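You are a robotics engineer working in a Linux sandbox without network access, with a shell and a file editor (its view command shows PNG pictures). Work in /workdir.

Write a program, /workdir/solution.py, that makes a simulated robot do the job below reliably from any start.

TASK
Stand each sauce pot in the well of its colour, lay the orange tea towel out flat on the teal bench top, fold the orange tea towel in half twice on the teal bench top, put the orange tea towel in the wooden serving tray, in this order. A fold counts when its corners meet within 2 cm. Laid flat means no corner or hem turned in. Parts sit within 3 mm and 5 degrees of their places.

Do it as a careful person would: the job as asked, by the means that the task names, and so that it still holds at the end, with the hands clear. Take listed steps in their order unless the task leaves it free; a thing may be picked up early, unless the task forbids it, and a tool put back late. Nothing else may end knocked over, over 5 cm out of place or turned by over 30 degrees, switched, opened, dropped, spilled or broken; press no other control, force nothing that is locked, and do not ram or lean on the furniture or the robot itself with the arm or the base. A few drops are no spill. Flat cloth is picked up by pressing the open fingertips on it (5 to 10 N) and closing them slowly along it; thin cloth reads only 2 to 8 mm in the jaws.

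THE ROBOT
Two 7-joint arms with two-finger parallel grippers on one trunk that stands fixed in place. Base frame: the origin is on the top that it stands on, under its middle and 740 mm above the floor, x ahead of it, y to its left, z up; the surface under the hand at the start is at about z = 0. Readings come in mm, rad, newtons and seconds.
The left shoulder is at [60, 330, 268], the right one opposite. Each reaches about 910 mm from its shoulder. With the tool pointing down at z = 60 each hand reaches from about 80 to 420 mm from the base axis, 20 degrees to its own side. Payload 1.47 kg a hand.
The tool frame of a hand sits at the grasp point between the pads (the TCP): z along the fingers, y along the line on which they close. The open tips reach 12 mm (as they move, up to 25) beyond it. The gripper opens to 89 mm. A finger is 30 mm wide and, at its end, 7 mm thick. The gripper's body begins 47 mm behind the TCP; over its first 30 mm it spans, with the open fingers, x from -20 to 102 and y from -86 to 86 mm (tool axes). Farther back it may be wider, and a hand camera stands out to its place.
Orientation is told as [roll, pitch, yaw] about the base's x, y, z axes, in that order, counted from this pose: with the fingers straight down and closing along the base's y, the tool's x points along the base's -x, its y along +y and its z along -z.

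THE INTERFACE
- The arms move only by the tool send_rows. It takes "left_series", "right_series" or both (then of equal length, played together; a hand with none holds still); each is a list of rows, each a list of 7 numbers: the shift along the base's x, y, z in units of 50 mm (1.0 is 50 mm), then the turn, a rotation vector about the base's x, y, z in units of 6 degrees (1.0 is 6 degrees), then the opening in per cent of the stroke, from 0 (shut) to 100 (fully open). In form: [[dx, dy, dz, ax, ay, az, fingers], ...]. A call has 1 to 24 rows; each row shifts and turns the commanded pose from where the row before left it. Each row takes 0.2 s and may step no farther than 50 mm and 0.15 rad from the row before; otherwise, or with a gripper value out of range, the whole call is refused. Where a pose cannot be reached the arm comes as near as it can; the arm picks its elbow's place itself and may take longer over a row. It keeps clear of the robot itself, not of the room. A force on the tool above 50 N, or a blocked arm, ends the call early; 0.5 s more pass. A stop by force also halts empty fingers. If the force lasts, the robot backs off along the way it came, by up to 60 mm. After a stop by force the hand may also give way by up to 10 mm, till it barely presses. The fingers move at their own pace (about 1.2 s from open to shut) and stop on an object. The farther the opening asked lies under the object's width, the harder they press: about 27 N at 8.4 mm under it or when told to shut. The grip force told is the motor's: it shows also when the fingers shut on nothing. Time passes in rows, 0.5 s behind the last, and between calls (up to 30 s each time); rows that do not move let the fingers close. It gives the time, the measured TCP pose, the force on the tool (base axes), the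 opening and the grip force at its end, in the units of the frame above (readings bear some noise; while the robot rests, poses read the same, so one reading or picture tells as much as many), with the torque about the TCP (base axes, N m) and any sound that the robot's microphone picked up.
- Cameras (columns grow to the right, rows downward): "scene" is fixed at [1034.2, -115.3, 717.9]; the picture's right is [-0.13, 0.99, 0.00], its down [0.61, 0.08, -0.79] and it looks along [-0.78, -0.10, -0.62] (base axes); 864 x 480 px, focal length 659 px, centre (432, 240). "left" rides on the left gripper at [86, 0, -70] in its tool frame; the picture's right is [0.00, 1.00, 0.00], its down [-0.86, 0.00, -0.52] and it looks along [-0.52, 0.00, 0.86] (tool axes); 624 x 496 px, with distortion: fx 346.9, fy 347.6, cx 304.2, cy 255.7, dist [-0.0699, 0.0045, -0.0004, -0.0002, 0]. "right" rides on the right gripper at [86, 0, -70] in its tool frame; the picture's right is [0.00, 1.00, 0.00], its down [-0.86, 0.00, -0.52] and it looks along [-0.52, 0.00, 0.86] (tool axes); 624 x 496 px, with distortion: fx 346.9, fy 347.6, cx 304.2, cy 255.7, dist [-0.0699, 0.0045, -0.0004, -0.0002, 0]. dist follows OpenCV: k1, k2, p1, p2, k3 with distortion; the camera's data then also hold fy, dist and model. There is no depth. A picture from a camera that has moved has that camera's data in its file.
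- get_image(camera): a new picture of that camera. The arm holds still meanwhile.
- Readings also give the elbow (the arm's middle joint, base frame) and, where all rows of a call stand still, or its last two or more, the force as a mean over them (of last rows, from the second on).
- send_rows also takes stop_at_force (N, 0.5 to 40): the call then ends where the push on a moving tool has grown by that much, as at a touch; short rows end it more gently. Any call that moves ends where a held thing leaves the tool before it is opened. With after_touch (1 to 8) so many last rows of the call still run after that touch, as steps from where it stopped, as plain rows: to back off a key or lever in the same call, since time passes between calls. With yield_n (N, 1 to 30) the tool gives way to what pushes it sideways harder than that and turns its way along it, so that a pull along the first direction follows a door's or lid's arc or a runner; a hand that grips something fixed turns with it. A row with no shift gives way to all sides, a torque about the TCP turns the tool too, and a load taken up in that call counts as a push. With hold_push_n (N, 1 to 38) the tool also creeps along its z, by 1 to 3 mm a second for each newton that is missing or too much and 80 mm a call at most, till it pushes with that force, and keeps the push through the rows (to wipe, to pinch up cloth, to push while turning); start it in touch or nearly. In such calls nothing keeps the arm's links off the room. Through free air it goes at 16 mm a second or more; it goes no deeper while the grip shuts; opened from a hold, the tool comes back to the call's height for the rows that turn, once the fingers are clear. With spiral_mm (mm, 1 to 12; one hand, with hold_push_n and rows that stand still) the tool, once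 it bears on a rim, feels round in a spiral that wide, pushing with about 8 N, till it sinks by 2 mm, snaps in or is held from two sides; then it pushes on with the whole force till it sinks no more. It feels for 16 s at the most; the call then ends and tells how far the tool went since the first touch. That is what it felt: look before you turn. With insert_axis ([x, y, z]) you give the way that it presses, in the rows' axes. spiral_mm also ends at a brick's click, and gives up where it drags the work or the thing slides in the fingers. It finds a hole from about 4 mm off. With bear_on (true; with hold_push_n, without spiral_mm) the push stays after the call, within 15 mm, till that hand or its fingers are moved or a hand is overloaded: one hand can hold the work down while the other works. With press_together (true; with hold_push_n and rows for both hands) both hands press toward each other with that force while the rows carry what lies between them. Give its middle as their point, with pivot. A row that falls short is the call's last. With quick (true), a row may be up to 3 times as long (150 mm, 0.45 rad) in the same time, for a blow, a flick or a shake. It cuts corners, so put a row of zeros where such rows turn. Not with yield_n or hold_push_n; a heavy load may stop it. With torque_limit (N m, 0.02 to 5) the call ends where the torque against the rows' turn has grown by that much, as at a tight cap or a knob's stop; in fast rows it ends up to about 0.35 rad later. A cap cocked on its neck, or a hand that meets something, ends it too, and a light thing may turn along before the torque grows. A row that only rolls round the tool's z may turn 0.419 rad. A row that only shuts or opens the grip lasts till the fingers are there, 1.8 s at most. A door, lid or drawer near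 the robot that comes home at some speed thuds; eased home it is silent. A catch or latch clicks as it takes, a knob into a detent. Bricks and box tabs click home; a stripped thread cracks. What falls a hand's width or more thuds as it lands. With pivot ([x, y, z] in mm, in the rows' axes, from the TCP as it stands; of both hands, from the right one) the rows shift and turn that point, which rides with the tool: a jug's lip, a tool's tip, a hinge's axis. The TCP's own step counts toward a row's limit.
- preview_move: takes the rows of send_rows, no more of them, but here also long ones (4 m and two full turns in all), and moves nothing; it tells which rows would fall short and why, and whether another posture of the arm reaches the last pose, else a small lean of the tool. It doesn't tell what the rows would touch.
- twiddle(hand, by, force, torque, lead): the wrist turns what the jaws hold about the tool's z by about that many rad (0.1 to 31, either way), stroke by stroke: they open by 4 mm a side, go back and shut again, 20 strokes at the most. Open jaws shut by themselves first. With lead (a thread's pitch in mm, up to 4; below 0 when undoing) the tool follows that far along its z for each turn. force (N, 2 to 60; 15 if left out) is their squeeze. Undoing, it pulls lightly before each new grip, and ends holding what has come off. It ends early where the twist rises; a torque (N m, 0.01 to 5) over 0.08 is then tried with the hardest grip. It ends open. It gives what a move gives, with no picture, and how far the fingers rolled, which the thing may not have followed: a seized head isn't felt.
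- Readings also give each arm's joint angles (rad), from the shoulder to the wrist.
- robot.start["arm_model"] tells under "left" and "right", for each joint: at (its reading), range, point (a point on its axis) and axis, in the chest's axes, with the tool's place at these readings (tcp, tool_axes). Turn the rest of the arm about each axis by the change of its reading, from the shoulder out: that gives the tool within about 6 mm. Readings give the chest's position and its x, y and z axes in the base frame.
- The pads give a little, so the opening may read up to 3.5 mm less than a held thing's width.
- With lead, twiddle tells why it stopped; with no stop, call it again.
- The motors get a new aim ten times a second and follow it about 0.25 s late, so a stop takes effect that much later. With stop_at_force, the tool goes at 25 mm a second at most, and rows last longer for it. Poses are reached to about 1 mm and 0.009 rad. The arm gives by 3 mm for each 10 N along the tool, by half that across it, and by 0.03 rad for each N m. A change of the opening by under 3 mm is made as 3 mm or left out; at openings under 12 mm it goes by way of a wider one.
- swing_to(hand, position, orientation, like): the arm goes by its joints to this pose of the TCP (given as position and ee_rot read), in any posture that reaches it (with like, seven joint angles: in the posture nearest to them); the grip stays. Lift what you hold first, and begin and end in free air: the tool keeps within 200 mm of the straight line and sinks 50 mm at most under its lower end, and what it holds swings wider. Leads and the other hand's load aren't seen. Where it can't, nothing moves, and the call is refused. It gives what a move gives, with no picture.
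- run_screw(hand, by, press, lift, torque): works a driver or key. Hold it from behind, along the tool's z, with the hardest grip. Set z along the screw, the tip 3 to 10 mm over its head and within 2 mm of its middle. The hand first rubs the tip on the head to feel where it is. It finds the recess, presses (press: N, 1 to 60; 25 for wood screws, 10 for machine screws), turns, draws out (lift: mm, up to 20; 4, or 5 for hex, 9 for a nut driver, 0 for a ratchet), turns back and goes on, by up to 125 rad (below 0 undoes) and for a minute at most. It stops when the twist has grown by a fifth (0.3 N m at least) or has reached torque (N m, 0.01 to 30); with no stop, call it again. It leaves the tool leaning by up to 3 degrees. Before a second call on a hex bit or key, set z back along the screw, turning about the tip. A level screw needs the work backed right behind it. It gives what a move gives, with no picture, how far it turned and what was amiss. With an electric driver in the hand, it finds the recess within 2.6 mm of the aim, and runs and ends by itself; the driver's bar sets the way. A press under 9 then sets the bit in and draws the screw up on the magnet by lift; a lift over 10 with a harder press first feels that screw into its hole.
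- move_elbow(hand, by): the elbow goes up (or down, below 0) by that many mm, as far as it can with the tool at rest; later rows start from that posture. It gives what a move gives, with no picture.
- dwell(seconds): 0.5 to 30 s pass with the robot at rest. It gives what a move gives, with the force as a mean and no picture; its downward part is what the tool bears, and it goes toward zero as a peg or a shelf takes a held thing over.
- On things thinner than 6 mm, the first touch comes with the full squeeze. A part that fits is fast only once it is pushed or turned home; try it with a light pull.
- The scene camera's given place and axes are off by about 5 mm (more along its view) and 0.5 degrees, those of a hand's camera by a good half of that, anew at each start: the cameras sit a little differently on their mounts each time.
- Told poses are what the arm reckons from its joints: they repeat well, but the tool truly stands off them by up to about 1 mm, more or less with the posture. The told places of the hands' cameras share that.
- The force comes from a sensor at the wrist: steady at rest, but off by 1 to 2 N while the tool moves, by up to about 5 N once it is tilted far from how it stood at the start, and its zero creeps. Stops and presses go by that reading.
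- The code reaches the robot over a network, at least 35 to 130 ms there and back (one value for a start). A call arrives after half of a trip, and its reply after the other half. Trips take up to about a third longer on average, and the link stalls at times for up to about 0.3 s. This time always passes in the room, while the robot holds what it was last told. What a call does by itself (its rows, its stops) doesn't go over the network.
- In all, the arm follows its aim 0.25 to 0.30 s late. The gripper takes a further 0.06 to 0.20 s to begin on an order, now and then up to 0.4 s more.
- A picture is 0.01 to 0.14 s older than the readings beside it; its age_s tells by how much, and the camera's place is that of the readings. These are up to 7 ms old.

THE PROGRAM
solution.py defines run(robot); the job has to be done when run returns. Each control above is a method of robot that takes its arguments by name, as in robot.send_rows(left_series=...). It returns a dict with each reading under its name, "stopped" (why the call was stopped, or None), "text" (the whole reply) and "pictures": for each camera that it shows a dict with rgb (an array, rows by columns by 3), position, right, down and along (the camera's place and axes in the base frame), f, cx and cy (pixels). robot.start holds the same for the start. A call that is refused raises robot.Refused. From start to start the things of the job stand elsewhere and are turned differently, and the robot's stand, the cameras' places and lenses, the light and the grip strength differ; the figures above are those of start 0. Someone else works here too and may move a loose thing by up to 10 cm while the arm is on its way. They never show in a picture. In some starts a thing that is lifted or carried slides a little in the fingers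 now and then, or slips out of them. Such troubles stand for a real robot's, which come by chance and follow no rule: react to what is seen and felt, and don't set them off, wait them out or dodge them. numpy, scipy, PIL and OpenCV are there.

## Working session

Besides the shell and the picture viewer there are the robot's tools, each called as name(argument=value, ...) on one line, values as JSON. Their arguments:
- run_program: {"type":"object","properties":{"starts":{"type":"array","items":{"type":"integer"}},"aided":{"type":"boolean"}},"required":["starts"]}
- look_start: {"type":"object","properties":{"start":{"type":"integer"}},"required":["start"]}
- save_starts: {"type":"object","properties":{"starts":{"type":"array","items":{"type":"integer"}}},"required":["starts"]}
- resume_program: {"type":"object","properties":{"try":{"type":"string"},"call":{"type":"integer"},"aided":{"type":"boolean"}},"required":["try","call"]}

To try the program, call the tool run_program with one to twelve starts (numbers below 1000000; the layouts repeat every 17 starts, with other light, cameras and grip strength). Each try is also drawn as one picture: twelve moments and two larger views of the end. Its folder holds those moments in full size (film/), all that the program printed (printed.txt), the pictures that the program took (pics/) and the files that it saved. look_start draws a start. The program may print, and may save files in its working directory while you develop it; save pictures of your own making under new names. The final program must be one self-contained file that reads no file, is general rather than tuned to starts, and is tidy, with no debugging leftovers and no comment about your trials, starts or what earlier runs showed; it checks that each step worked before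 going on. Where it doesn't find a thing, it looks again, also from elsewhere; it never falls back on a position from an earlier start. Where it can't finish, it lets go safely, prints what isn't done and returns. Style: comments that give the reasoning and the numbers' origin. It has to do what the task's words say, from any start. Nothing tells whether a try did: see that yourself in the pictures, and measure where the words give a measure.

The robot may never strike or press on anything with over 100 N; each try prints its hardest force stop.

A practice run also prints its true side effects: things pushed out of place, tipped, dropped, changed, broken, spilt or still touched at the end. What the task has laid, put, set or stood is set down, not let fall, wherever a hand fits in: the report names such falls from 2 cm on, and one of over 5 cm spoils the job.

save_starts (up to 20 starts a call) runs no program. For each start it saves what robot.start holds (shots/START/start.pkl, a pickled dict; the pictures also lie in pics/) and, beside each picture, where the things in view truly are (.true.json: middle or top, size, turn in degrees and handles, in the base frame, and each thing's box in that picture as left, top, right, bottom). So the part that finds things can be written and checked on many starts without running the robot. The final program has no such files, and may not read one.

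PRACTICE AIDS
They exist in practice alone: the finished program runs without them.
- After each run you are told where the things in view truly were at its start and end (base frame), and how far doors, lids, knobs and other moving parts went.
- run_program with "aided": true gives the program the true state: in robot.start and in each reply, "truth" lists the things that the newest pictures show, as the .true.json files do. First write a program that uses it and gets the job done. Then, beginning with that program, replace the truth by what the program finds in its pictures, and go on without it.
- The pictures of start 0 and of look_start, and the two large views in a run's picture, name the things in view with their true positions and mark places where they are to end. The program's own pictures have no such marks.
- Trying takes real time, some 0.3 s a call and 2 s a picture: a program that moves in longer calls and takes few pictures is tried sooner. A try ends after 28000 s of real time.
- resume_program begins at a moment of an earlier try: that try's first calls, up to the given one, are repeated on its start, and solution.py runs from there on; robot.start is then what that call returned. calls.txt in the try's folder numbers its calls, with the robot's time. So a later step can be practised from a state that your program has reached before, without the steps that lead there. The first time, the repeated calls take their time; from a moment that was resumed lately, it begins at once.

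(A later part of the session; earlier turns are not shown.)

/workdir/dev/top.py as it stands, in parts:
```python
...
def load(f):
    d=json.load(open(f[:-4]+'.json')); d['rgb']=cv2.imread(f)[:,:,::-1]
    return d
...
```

```bash
cd /workdir; cat dev/dbg.py dev/e3.py dev/mock.py dev/tl.py dev/t5.py dev/t4.py dev/t6.py dev/top.py dev/mont.py
```

```text
import time as _time, pickle as _pickle
_T0 = _time.time()
np.set_printoptions(precision=2, suppress=True, linewidth=200)
def _f(x):
    if isinstance(x, (float, np.floating)): return '%.3g' % x if abs(x) < 100 else '%.0f' % x
    if isinstance(x, np.ndarray): return str(np.round(x.astype(float), 1 if x.size and np.abs(x).max() > 1 else 3).tolist()).replace(' ', '')
    if isinstance(x, (tuple, list)): return '(' + ' '.join(map(_f, x)) + ')'
    return str(x)
def LOG(*a):
    with open('log.txt', 'a') as f: print(*map(_f, a), file=f)
def show(a, tag=''):
    l = a.now
    LOG(tag, 't=%.1f' % l['time'], *[f"{h[0]}: {l[h+'_position']} yaw{a.pose(h).yaw:.0f} lean{np.round(a.pose(h).lean).tolist()} F{l[h+'_contact_force']} o{l[h+'_opening']} g{l[h+'_gripper_force']}" for h in HANDS], l['stopped'], 'wall %.0f' % (_time.time()-_T0))
def truth(a, name):
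    r = [x for x in a.now.get('truth') or [] if name in x['name']]
    return r[0] if r else None
def TRUE(a, name):
    t = truth(a, {'red': 'chilli', 'white': 'garlic', 'green': 'mint', 'yellow': 'mango'}.get(name, name))
    return t and {k: v for k, v in t.items() if k in ('centre', 'tilt', 'own_corners', 'lies_open', 'top_z')}
def run(robot):
    j = PotJob(robot)
    j.survey(); LOG('survey', j.bench, j.tray.middle, j.tray.yaw, j.pots)
    j.stand_pots()
    for h in HANDS: j.park(h)
    show(j, 'end')
"""Crude kinematic stand-in for the robot: only for catching programming errors."""
import sys, pickle, json, numpy as np, cv2, runpy, os
from scipy.spatial.transform import Rotation as Rot
G = runpy.run_path('/workdir/solution.py'); View=G['View']; at=G['at']; direction=G['direction']; rectangle=G['rectangle']
R0=np.diag([-1.,1,-1])
COL={'red':(195,85,77),'white':(238,238,228),'green':(108,160,95),'yellow':(220,183,80)}
class Robot:
    class Refused(Exception): pass
    def __init__(s,k):
        s.start=pickle.load(open(f'/workdir/shots/{k}/start.pkl','rb')); s.t=0; s.calls=0
        T={x['name']:x for x in json.load(open(f'/workdir/shots/{k}/pics/000_scene.true.json'))['things']}
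        s.p={h:np.array(s.start[h+'_position']) for h in('left','right')}; s.R={h:R0.copy() for h in s.p}; s.g={h:89. for h in s.p}
        s.pots={c:at(T[n+' sauce pot']['centre'],0) for c,n in zip(COL,('chilli','garlic','mint','mango'))}
        s.tray=G['Tray'](T['serving tray']['top'][:2],T['serving tray']['yaw']+90); s.held={}
        s.bench=rectangle(np.array(T.get('teal bench top',{'top':[180,50]})['top'][:2]),0,np.array([690,1290]))
        s.towel=rectangle(np.array(T['orange tea towel']['centre'][:2]),20,np.array([130,190]))
    def reply(s,stopped=None):
        r={'stopped':stopped,'text':'every row is in reach','time':s.t,'pictures':{},'truth':[{'name':'towel','centre':[400,-450,20],'own_corners':[[440,-30,260],[460,0,300],[440,0,400],[440,0,500]],'lies_open':0,'top_z':0}]}; s.calls+=1
        for h in s.p:
            y=330 if h=='left' else -330
            tw=G['wrap'](G['Pose'].of(s.p[h],s.R[h]).yaw-G['heading'](s.p[h][:2]-[60,y])-180)
            r.update({h+'_position':s.p[h].round(1).tolist(),h+'_ee_rot':Rot.from_matrix(s.R[h]@R0).as_euler('xyz').tolist(),h+'_opening':s.g[h],h+'_contact_force':[0,0,0],h+'_mean force':[0,0,0],h+'_gripper_force':0,h+'_joint angles':[0]*6+[np.radians(tw)*np.sign(y)]})
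        return r
    def send_rows(s,left_series=None,right_series=None,**k):
        json.dumps([left_series,right_series,k])
        if left_series and right_series: assert len(left_series)==len(right_series)
        for h,rows in (('left',left_series),('right',right_series)):
            if rows is None: continue
            assert 1<=len(rows)<=24
            for r in rows:
                q=3 if k.get('quick') else 1
                assert np.linalg.norm(r[:3])<=q and np.radians(6*np.linalg.norm(r[3:6]))<=.15*q and 0<=r[6]<=100,r
                s.p[h]=s.p[h]+50*np.array(r[:3]); s.R[h]=Rot.from_rotvec(6*np.array(r[3:6]),degrees=True).as_matrix()@s.R[h]
                g=r[6]*.89
                if g>36: s.held.pop(h,None)
                elif h not in s.held:
                    for c,p in s.pots.items():
                        if np.linalg.norm(p+[0,0,56]-s.p[h])<15: s.held[h]=(c,s.R[h].T@(p-s.p[h]))
                s.g[h]=33. if h in s.held else max(g,3.)
                if h in s.held: s.pots[s.held[h][0]]=s.p[h]+s.R[h]@s.held[h][1]
        s.t+=.2*len(left_series or right_series)+.6
        return s.reply()
    def preview_move(s,left_series=None,right_series=None,**k):
        if len(left_series or right_series)>24: print('long preview'); raise s.Refused()
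        return s.reply()
    def dwell(s,seconds): return s.reply()
    def swing_to(s,hand,position,orientation,like=None):
        s.p[hand]=np.array(position); s.R[hand]=Rot.from_euler('xyz',orientation).as_matrix()@R0; return s.reply()
    def get_image(s,camera):
        p=dict(s.start['pictures'][camera])
        if camera!='scene':
            R=s.R[camera]; p.update(position=s.p[camera]+R@[86,0,-70],right=R@[0,1,0],down=R@[-.8556,0,-.5176],along=R@[-.5176,0,.8556])
        v=View(p); im=np.zeros_like(p['rgb']); im[:]=(110,120,60)
        def poly(P,c,dense=False):
            if dense: P=np.concatenate([np.linspace(a,b,40) for a,b in zip(P,np.roll(P,-1,0))])
            u=v.project(P); u=u[u[:,0]>-9000]
            if len(u)>2: cv2.fillPoly(im,[cv2.convexHull((u*16).astype(np.int32))],c,cv2.LINE_AA,4)
        poly(at(s.bench,0),(88,130,130),True); poly(at(s.tray.footprint,5),(120,97,68),True)
        poly(at(rectangle(s.tray.middle,s.tray.yaw,np.array([240,194])),16),(163,131,93),True); C=direction(np.arange(0,360,10.))
        poly(at(s.towel,2),(190,118,70),True)
        for c,w in zip(COL,s.tray.wells): poly(at(w+23*C,24),COL[c]); poly(at(w+19*C,24),(120,97,68))
        for c,q in sorted(s.pots.items(),key=lambda i:-np.linalg.norm(i[1]-v.origin)): poly(np.r_[at(q[:2]+17.3*C,max(q[2],24*(q[2]>3))),at(q[:2]+17.3*C,q[2]+60)],COL[c])
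        p['rgb']=im; r=s.reply(); r['pictures']={camera:p}; return r
os.makedirs('/tmp/mock',exist_ok=True); os.chdir('/tmp/mock')
for k in sys.argv[1:]:
    if os.path.exists('log.txt'): os.remove('log.txt')
    r=Robot(int(k)); G['run'](r); print(k,'t=%.0f'%r.t,r.calls,[round(float(np.linalg.norm(r.pots[c][:2]-w)),1) for c,w in zip(COL,r.tray.wells)])
class Chk(Room):
    def move(self, paths, step=48.0, **o):
        for h, p in paths.items():
            W = self.along(h, self.pose(h), [p] if isinstance(p, Pose) else list(p))
            e = min(self.elbow_x(h, q) for q in W); s = [self.stretch(h, q) for q in W]
            if e < -85 or max(s) > 635 or min(s) < 125: LOG('   WARN', h, e, min(s), max(s), W[-1].p, W[-1].lean)
        r = super().move(paths, step, **o)
        if r: LOG('   STOP', r[:90])
        for h, p in paths.items():
            g = p if isinstance(p, Pose) else p[-1]
            if not r and self.off(h, g) > 8: LOG('   OFF', h, self.pose(h).p, g.p, self.now['text'][:150])
        return r
def sh(a, h, tag):
    l = a.now; LOG(tag, h[0], 't=%.1f' % l['time'], np.array(l[h+'_position']), a.pose(h).lean, 'F', np.array(l[h+'_contact_force']), 'o', l[h+'_opening'], 'g', l[h+'_gripper_force'])
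def tw(a, cam='scene'):
    a.look(cam); t = truth(a, 'towel')
    LOG('  towel', cam, t and (t['own_corners'], t['lies_open'], t['top_z']))
    return t
def best_yaw(a, h, xy, closing):
    return min((closing + 90, closing - 90), key=lambda y: abs(a.twist(h, Pose(at(xy, 0), y))))
def pinch(a, h, xy, yaw, gap=40., push=7., n=8, lean=(0, 0)):
    a.gap[h] = gap
    g = Pose(np.zeros(3), yaw, lean); g = g.to(at(xy, 8) - tip_length(gap) * g.axes[:, 2])
    a.move({h: [g.moved(70 * UP), g]})
    still = lambda g: [0.]*6 + [100*g/STROKE]
    a.send({h: [still(gap)]*5}, hold_push_n=push); sh(a, h, ' pressed')
    a.send({h: [still(g) for g in np.linspace(gap, 0, n + 1)[1:]]}, hold_push_n=push); sh(a, h, ' closed')
    a.gap[h] = 0
def resume(robot):
    robot.start.setdefault('arm_model', None)
    a = Chk(robot)
    return a
def view(a, y=-120):
    a.gap.update(left=STROKE, right=STROKE)
    a.move({'left': [a.pose('left').moved((0, 0, 70)), Pose((420, 400, 300), 180)], 'right': [a.pose('right').moved((0, 0, 70)), a.pose('right').to((430, a.pose('right').p[1], 150)), Pose((400, y, 380), 200, (-12, 0))]})
    return np.array(tw(a, 'right')['own_corners'])
def pinch2(a, G, gap=40., push=7., n=4):
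    for h in G: a.gap[h] = gap
    G = {h: g.to(at(g.p, 8) - tip_length(gap) * g.axes[:, 2]) for h, g in G.items()}
    a.move({h: [g.moved(70 * UP), g] for h, g in G.items()})
    still = lambda g: [0.]*6 + [100*g/STROKE]
    for h in G:
        a.send({h: [still(gap)]*5 + [still(g) for g in np.linspace(gap, 0, n + 1)[1:]]}, hold_push_n=push); sh(a, h, ' closed')
        a.gap[h] = 0
def spread(a, h, out, gap=44., push=4., n=4):
    a.send({h: [[0.]*7]*4}, hold_push_n=push); sh(a, h, ' down')
    a.send({h: [[*(at(out, 0) * gap / 2 / n / 50), 0, 0, 0, 100*g/STROKE] for g in np.linspace(0, gap, n + 1)[1:]] + [[0.]*6 + [100*gap/STROKE]]*3}, hold_push_n=push); sh(a, h, ' spread')
    a.gap[h] = gap
def run(robot):
    a = Chk(robot)
    a.swing('right', Pose((400, -330, 300), 180, (0, 0)))
    a.gap['right'] = 60; a.move({'right': [Pose((301, -301, 140), 180), Pose((301, -301, 56), 180)]}); a.grip({'right': 0})
    a.move({'right': [Pose((301, -301, 80), 180), Pose((200, -660, 80), 150), Pose((200, -660, 57), 150)]}); a.grip({'right': 60}); a.move({'right': Pose((200, -660, 140), 150)})
    c0, c1 = np.array([417., -320]), np.array([345., -33])
    e, s = unit((85, -195)), unit((150, 76))
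    r, l = c0 + (30, 20), c1 + 30 * s + 20 * e
    pinch2(a, {'right': Pose(at(r, 0), best_yaw(a, 'right', r, 0)), 'left': Pose(at(l, 0), best_yaw(a, 'left', l, heading(s)))})
    P = {h: a.pose(h) for h in HANDS}
    a.move({h: P[h].moved(60 * UP) for h in HANDS}); [sh(a, h, 'lift') for h in HANDS]
    L, R = Pose((450, 22, 340), 90), Pose((450, -290, 340), 270)
    a.move({'left': L, 'right': R})
    a.move({'right': R.moved((0, -100, 0))}, 10, stop_at_force=3.); [sh(a, h, 'stretch') for h in HANDS]; tw(a)
    a.move({'right': a.pose('right').moved((0, 3, 0))})
    Q = {h: a.pose(h) for h in HANDS}
    a.move({h: [Q[h].to((550, Q[h].p[1], 290)), Q[h].to((530, Q[h].p[1], 255)), Q[h].to((280, Q[h].p[1], 32))] for h in HANDS}, 25); tw(a)
    for h in HANDS: spread(a, h, (-1, 0)); a.look(h)
    C = view(a); sh(a, 'right', 'FLAT')
    S = C[np.argsort(-C[:, 1]), :2]; l, r = S[:2].mean(0), S[2:].mean(0); v = unit(r - l); u = left_of(v)
    pinch2(a, {'left': Pose(at(l + 18 * v, 0), heading(-v)), 'right': Pose(at(r - 18 * v, 0), heading(v))}); a.look('left'); a.look('right')
    P = {h: a.pose(h) for h in HANDS}
    a.move({h: P[h].moved(165 * UP) for h in HANDS}, 25); [sh(a, h, 'lift') for h in HANDS]; tw(a)
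    a.move({h: [P[h].moved(at(60 * u, 150)), P[h].moved(at(40 * u, 125)), P[h].moved(at(-110 * u, 7))] for h in HANDS}, 15); a.look('left'); tw(a)
    a.grip({'left': 30, 'right': 30}); a.move({h: a.pose(h).moved(at(-45 * u, 3)) for h in HANDS}, 20)
    C = view(a); sh(a, 'right', 'FOLD1')
    S = C[np.argsort(-C[:, 1]), :2]; l, r = S[:2].mean(0), S[2:].mean(0); v = unit(r - l); u = left_of(v); m = (l + r) / 2 - 65 * u
    pinch2(a, {'right': Pose(at(m, 0), heading(-u))}, gap=50); a.look('right')
    P = a.pose('right')
    a.move({'right': P.moved(235 * UP)}, 25); sh(a, 'right', 'lift'); a.move({'left': Pose(at(m + (60, 260), 150), 90, (-45, 0))}); tw(a, 'left')
    a.move({'left': Pose((420, 400, 300), 180)})
    a.move({'right': [P.moved(at(-100 * v, 215)), P.moved(at(-80 * v, 190)), P.moved(at(140 * v, 9))]}, 15); tw(a, 'right')
    a.grip({'right': 35}); a.move({'right': a.pose('right').moved(at(45 * v, 3))}, 20)
    C = view(a, -200); sh(a, 'right', 'FOLD2')
def view(a):
    a.gap.update(left=STROKE, right=STROKE)
    a.move({'left': [a.pose('left').moved((0, 0, 70)), Pose((420, 400, 300), 180)], 'right': [a.pose('right').moved((0, 0, 70)), a.pose('right').to((430, a.pose('right').p[1], 150)), Pose((400, -80, 380), 200, (-12, 0))]})
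    return np.array(tw(a, 'right')['own_corners'])
def carry(a, ends, top, step=25):
    P = {h: a.pose(h) for h in ends}
    a.move({h: [P[h].to(at(P[h].p[:2] + (ends[h][:2] - P[h].p[:2]) * (1 - np.cos(t)) / 2, P[h].p[2] + (ends[h][2] - P[h].p[2]) * t / np.pi + top * np.sin(t))) for t in np.linspace(0, np.pi, 9)[1:]] for h in ends}, step)
def run(robot):
    a = Chk(robot)
    a.swing('right', Pose((400, -330, 400), 180, (0, 0)))
    c0, c1 = np.array([417., -320]), np.array([345., -33])
    xy = c0 + (30, 20); pinch(a, 'right', xy, best_yaw(a, 'right', xy, 0), n=4)
    e, s = unit((85, -195)), unit((150, 76))
    xy = c1 + 30 * s + 20 * e; pinch(a, 'left', xy, best_yaw(a, 'left', xy, heading(s)), n=4)
    P = {h: a.pose(h) for h in HANDS}
    a.move({h: P[h].moved(60 * UP) for h in HANDS}); [sh(a, h, 'lift') for h in HANDS]
    L, R = Pose((450, 92, 340), 90), Pose((450, -220, 340), 270)
    a.move({'left': L, 'right': R})
    a.move({'right': R.moved((0, -100, 0))}, 10, stop_at_force=3.); [sh(a, h, 'stretch') for h in HANDS]; tw(a)
    a.move({'right': a.pose('right').moved((0, 5, 0))})
    Q = {h: a.pose(h) for h in HANDS}
    a.move({h: [Q[h].to((540, Q[h].p[1], 290)), Q[h].to((530, Q[h].p[1], 250)), Q[h].to((300, Q[h].p[1], 30))] for h in HANDS}, 25)
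    a.grip({'left': 45, 'right': 45})
    C = view(a); sh(a, 'right', 'FLAT')
    F = C[np.argsort(-C[:, 0])[:2], :2]; F = F[np.argsort(-F[:, 1])]; B = C[np.argsort(C[:, 0])[:2], :2]; B = B[np.argsort(-B[:, 1])]
    ends = {}
    for h, f, b, o, ob in zip(HANDS, F, B, F[::-1], B[::-1]):
        u, v = unit(b - f), unit(o - f); xy = f + 30 * u + 20 * v
        pinch(a, h, xy, best_yaw(a, h, xy, heading(u)), n=4); ends[h] = at(b - 45 * u + 20 * unit(ob - b), 33)
    carry(a, ends, 75); [sh(a, h, 'over') for h in HANDS]; a.look('left'); a.look('right')
    a.grip({'left': 45, 'right': 45}); a.look('left'); a.look('right')
    C = view(a); sh(a, 'right', 'FOLD1')
    r = C[np.argsort(C[:, 1])[:2], :2].mean(0); l = C[np.argsort(C[:, 1])[2:], :2].mean(0); u = unit(l - r); v = -left_of(u)
    xy = r + 35 * u + 60 * v; pinch(a, 'right', xy, best_yaw(a, 'right', xy, heading(u)), gap=50, n=4); a.look('right')
    carry(a, {'right': at(l - 55 * u + 60 * v, 38)}, 115); sh(a, 'right', 'over'); a.look('right'); tw(a)
    a.grip({'right': 55}); a.look('right')
    C = view(a); sh(a, 'right', 'FOLD2')
def hem_x(a, h, y):
    a.move({h: Pose((500, y, 90), a.pose(h).yaw)}); v = a.look(h)
    xs = np.arange(440., 540, .5); P = at(np.stack(np.meshgrid(xs, y + np.arange(-12, 13, 3.), indexing='ij'), -1), 2)
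    m = v.sample(v.mask['cloth'], P).mean(1)
    return xs[np.nonzero(m > .5)[0].max()]
def run(robot):
    a = Chk(robot)
    a.move({'right': Pose((500, -200, 150), 270)})
    for y, gap, off, push in [(-310, 24, 16, 7), (-50, 40, 14, 7), (-240, 30, 19, 7), (10, 30, 12, 7), (-170, 18, 14, 7), (-110, 40, 21, 7)]:
        a.gap['right'] = 80
        x = hem_x(a, 'right', y)
        LOG('TEST', y, gap, off, x)
        pinch2(a, {'right': Pose((x - off, y, 0), 270)}, gap, push, n=3)
        P = a.pose('right'); a.move({'right': P.moved(35 * UP)}); sh(a, 'right', ' lifted'); a.look('right')
        a.move({'right': P.moved(5 * UP)}); a.grip({'right': 45}); a.move({'right': P.moved(60 * UP)}); a.look('right')
import sys, json, runpy, numpy as np, cv2, os
sys.path.insert(0,'/workdir/dev'); from mont import mont
src=''.join(open('/workdir/dev/'+f).read() for f in ('p0_core.py','p1_see.py')); exec(src)
def load(f):
    d=json.load(open(f[:-4]+'.json')); d['rgb']=cv2.imread(f)[:,:,::-1]
    return d
def top(f, mid=None, half=(200,260), cell=0.8, z=2):
    v=View(load(f))
    if mid is None:
        h,s,_=cv2.split(cv2.cvtColor(v.colour,cv2.COLOR_RGB2HSV)); m=(h>15)&(h<28)&(s>.52)
        m=ndimage.binary_closing(m,iterations=8); o=outline(m); P=v.on_level(o.astype(float),z); mid=(P.min(0)+P.max(0))/2
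    g=Grid(np.array(mid)-half,np.array(mid)+half,cell)
    im=(v.sample(v.colour,at(g.xy,z)).clip(0,1)*255).astype(np.uint8)[:,:,::-1].copy()
    for x in range(-200,800,100):
        r=int(g.index((x,0))[0]); cv2.putText(im,str(x),(0,r+4),0,.4,(255,255,255),1)
    for y in range(-900,900,100):
        c=int(g.index((0,y))[1]); cv2.putText(im,'|'+str(y),(c-2,im.shape[0]-4),0,.4,(255,255,255),1)
    cv2.putText(im,'/'.join([p for p in f.split('/') if p not in('runs','pics')])[:-4],(30,14),0,0.45,(0,255,255),1)
    return im
if __name__=='__main__':
    mont(sys.argv[1],[top(f,cell=float(sys.argv[3])) for f in sys.argv[4:]],int(sys.argv[2]))
import sys, cv2, numpy as np, os
def mont(out, files, cols=2, scale=1.0):
    ims=[]
    for f in files:
        im=cv2.imread(f) if isinstance(f,str) else f
        if scale!=1: im=cv2.resize(im,None,fx=scale,fy=scale,interpolation=cv2.INTER_AREA if scale<1 else cv2.INTER_CUBIC)
        if isinstance(f,str): cv2.putText(im,'/'.join([p for p in f.split('/') if p not in('runs','pics')])[:-4],(4,14),0,0.45,(0,255,255),1)
        ims.append(im)
    H=max(i.shape[0] for i in ims); W=max(i.shape[1] for i in ims)
    rows=(len(ims)+cols-1)//cols
    o=np.zeros((rows*H,cols*W,3),np.uint8)
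    for k,i in enumerate(ims): o[k//cols*H:k//cols*H+i.shape[0],k%cols*W:k%cols*W+i.shape[1]]=i
    cv2.imwrite(out,o)
if __name__=='__main__':
    mont(sys.argv[1],sys.argv[4:],int(sys.argv[2]),float(sys.argv[3]))
```

View /workdir/v/lay.png

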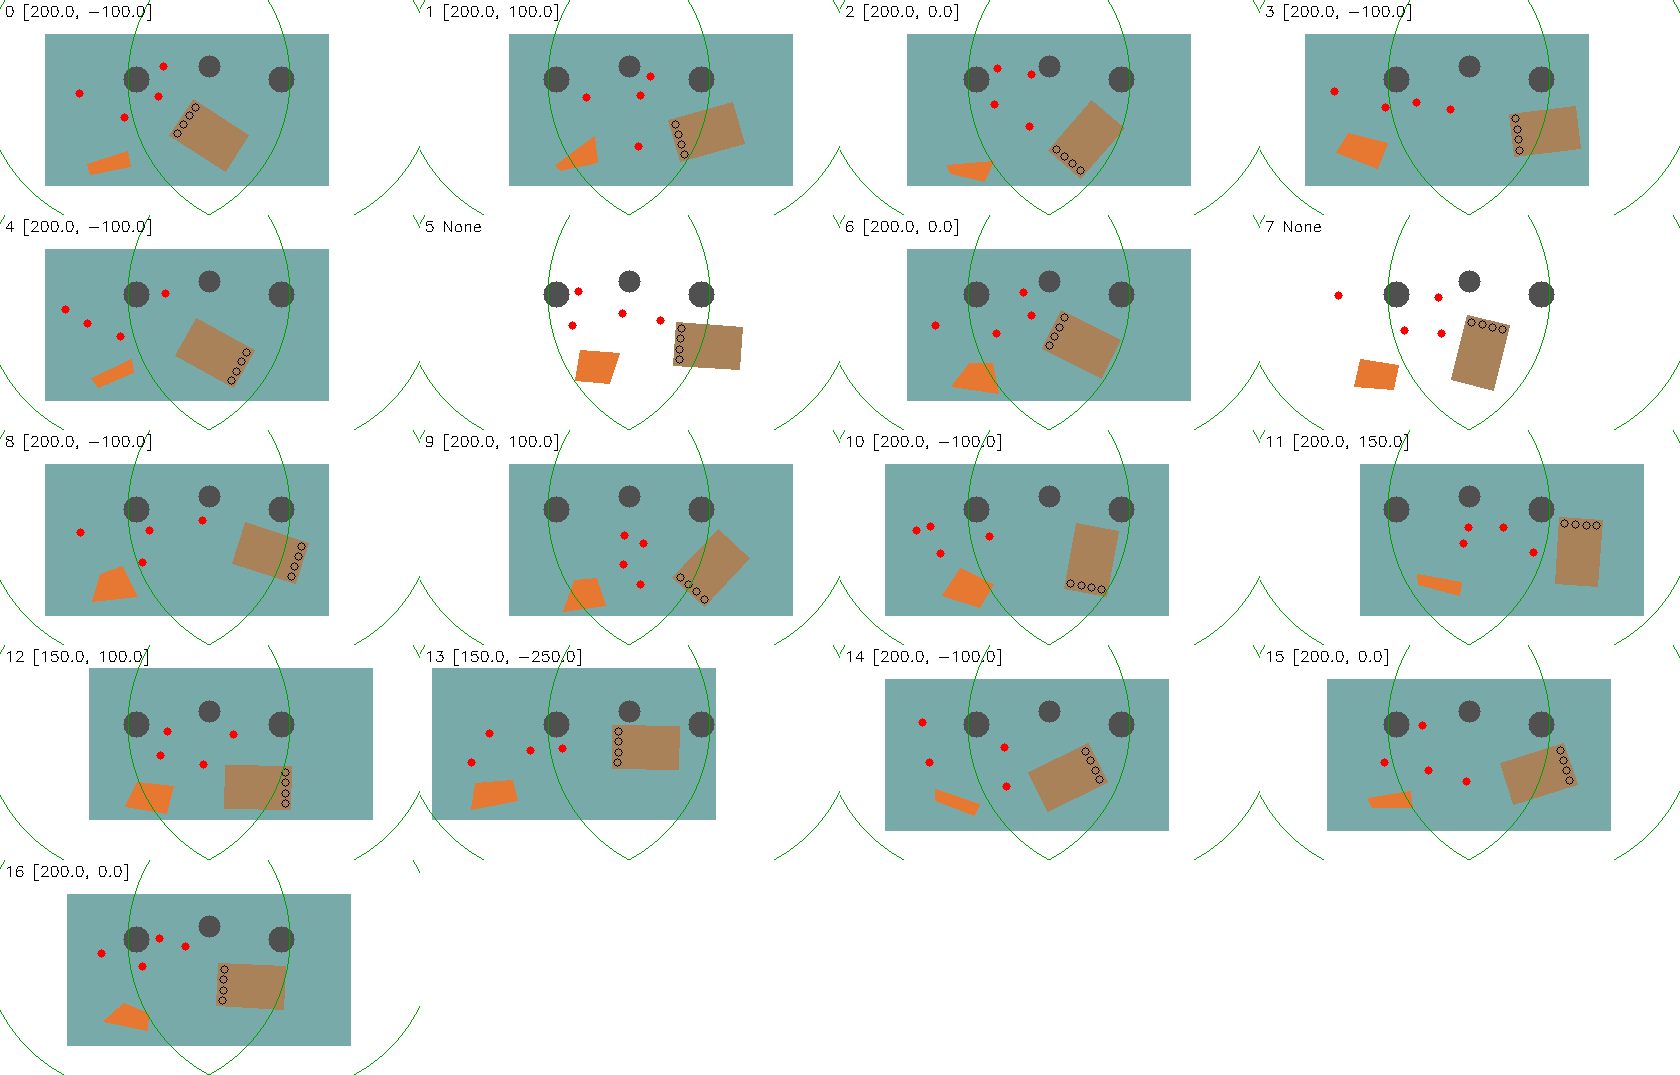

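View /workdir/start0/pics/000_scene.png

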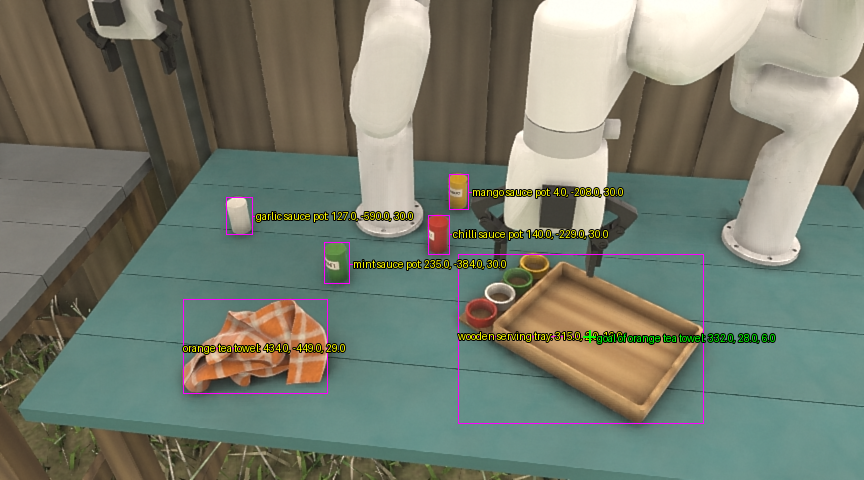

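```bash
cd /workdir; ls runs; for d in runs/006_start{0,8}; do echo == $d; ls $d; grep -E "^(rim|over|lowered|mount|plan|gripped|take) " $d/log.txt $d/printed.txt 2>/dev/null | cut -d: -f2- | cut -c1-230 | head -32; done; python3 -c "
import json
print(json.load(open('shots/0/pics/000_scene.true.json'))['things'])"
```

```text
002_start2
003_start0
003_start16
003_start2
003_start4
003_start5
003_start6
004_start0
004_start1
004_start10
004_start11
004_start13
004_start14
004_start2
004_start3
004_start4
004_start5
004_start8
004_start9
005_start0
005_start11
005_start13
005_start15
005_start2
005_start5
006_start0
006_start11
006_start13
006_start15
006_start2
006_start5
007_start10
007_start3
007_start8
008_start11
008_start3
008_start8
009_start11
009_start2
009_start3
009_start8
010_start8
011_start8
012_start8
013_start8
== runs/006_start0
calls.txt
film
film.png
log.txt
pics
printed.txt
solution.py
mount right [0.5,0.9,2.8,-0.1,-0.2,-0.1] 0.578 [[308.2,-141.9],[268.1,-115.5],[228.0,-89.1],[187.9,-62.7]] (red white green yellow)
plan green (right [243.2,-385.7,55.7] 163 [15.0,0.0] 235) 31.9
take green right 1 [235.1,-385.1] [240.7,-384.9]
gripped 34.3 [0.041,-0.563,-0.659]
rim green [-0.417,-0.333] 0.0901 34.3
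over [0.1,-0.4,24.1] [15.0,-0.2] {'centre': [227.0, -91.0, 61.0], 'tilt': 0} [227.6,-89.5]
lowered [-0.477,0.232,-0.459] [0.3,0.2,1.1] stopped in row 6 (right hand): the force on the tool changed by as much as was asked; the commanded pose now lies on the row's line, as far along as the tool got
plan yellow (right [8.3,-204.5,55.7] 273 [15.0,0.0] 164) 54.3
take yellow right 1 [4.1,-207.8] [8.4,-207.1]
gripped 34.3 [0.343,0.348,0.541]
rim yellow [-0.75,0.417] 0.0609 34.3
over [0.9,-0.5,24.2] [15.0,0.0] {'centre': [188.0, -64.0, 59.0], 'tilt': 0} [187.2,-62.3]
lowered [-0.751,0.426,0.841] [-0.3,-0.5,0.6] stopped in row 6 (right hand): the force on the tool changed by as much as was asked; the commanded pose now lies on the row's line, as far along as the tool got
plan white (right [134.7,-590.3,56.0] 106 [0.0,0.0] 176) 74.2
plan white (right [134.7,-590.3,56.0] 106 [0.0,0.0] 176) 79.2
take white right 1 [127.2,-590.5] [134.7,-590.3]
gripped 34.3 [-0.067,0.0,-0.6]
rim white [0.917,0.5] 0.1 34.3
over [0.1,0.1,23.2] [0.516,0.0] {'centre': [269.0, -115.0, 60.0], 'tilt': 1} [269.0,-115.0]
lowered [0.3,0.9,11.0] [-0.9,-0.3,-0.6] stopped in row 5 (right hand): the force on the tool changed by as much as was asked; the commanded pose now lies on the row's line, as far along as the tool got
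plan red (right [147.4,-227.2,55.7] 230 [15.0,0.0] 177) 98.3
take red right 1 [141.2,-228.6] [145.7,-229.1]
gripped 34.3 [0.173,0.387,0.341]
rim red [-10.5,-10.5] 0 34.3
over [-0.0,-0.4,23.7] [14.9,0.1] {'centre': [307.0, -143.0, 59.0], 'tilt': 0} [308.2,-141.9]
lowered [0.5,0.1,10.2] [0.0,-0.2,-0.5] stopped in row 5 (right hand): the force on the tool changed by as much as was asked; the commanded pose now lies on the row's line, as far along as the tool got
== runs/006_start8
[{'name': 'wooden serving tray', 'centre': [315.0, 2.0, 16.0], 'size': [194.0, 302.0, 32.0], 'yaw': 147.0, 'tilt': 0, 'foot_top_z': [0.0, 32.0], 'box': [458, 254, 703, 423]}, {'name': 'chilli sauce pot', 'centre': [140.0, -229.0, 30.0], 'size': [35.0, 35.0, 60.0], 'yaw': 8.0, 'tilt': 0, 'foot_top_z': [0.0, 60.0], 'box': [428, 215, 449, 254]}, {'name': 'garlic sauce pot', 'centre': [127.0, -590.0, 30.0], 'size': [35.0, 35.0, 60.0], 'yaw': -80.0, 'tilt': 0, 'foot_top_z': [0.0, 60.0], 'box': [226, 197, 252, 234]}, {'name': 'mint sauce pot', 'centre': [235.0, -384.0, 30.0], 'size': [35.0, 35.0, 60.0], 'yaw': 55.0, 'tilt': 0, 'foot_top_z': [0.0, 60.0], 'box': [324, 242, 349, 283]}, {'name': 'mango sauce pot', 'centre': [4.0, -208.0, 30.0], 'size': [35.0, 35.0, 60.0], 'yaw': 60.0, 'tilt': 0, 'foot_top_z': [0.0, 60.0], 'box': [449, 174, 468, 209]}, {'name': 'orange tea towel', 'centre': [434.0, -449.0, 29.0], 'corners': [[456.0, -357.0, 1.0], [387.0, -371.0, 18.0], [448.0, -552.0, 1.0], [491.0, -539.0, 7.0]], 'top_z': 94.0, 'own_corners': [[491.0, -539.0, 7.0], [401.0, -488.0, 1.0], [467.0, -402.0, 1.0], [462.0, -511.0, 45.0]], 'lies_open': 0.15, 'box': [183, 299, 327, 393]}, {'name': 'teal bench top', 'top': [200.0, -100.0, 0.0], 'size': [1290.0, 690.0], 'yaw': 90.0}, {'name': 'serving tray', 'top': [332.0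, 28.0, 6.0], 'size': [182.0, 228.0], 'yaw': 147.0}]ls: cannot access 'runs/006_start8': No such file or directory
```

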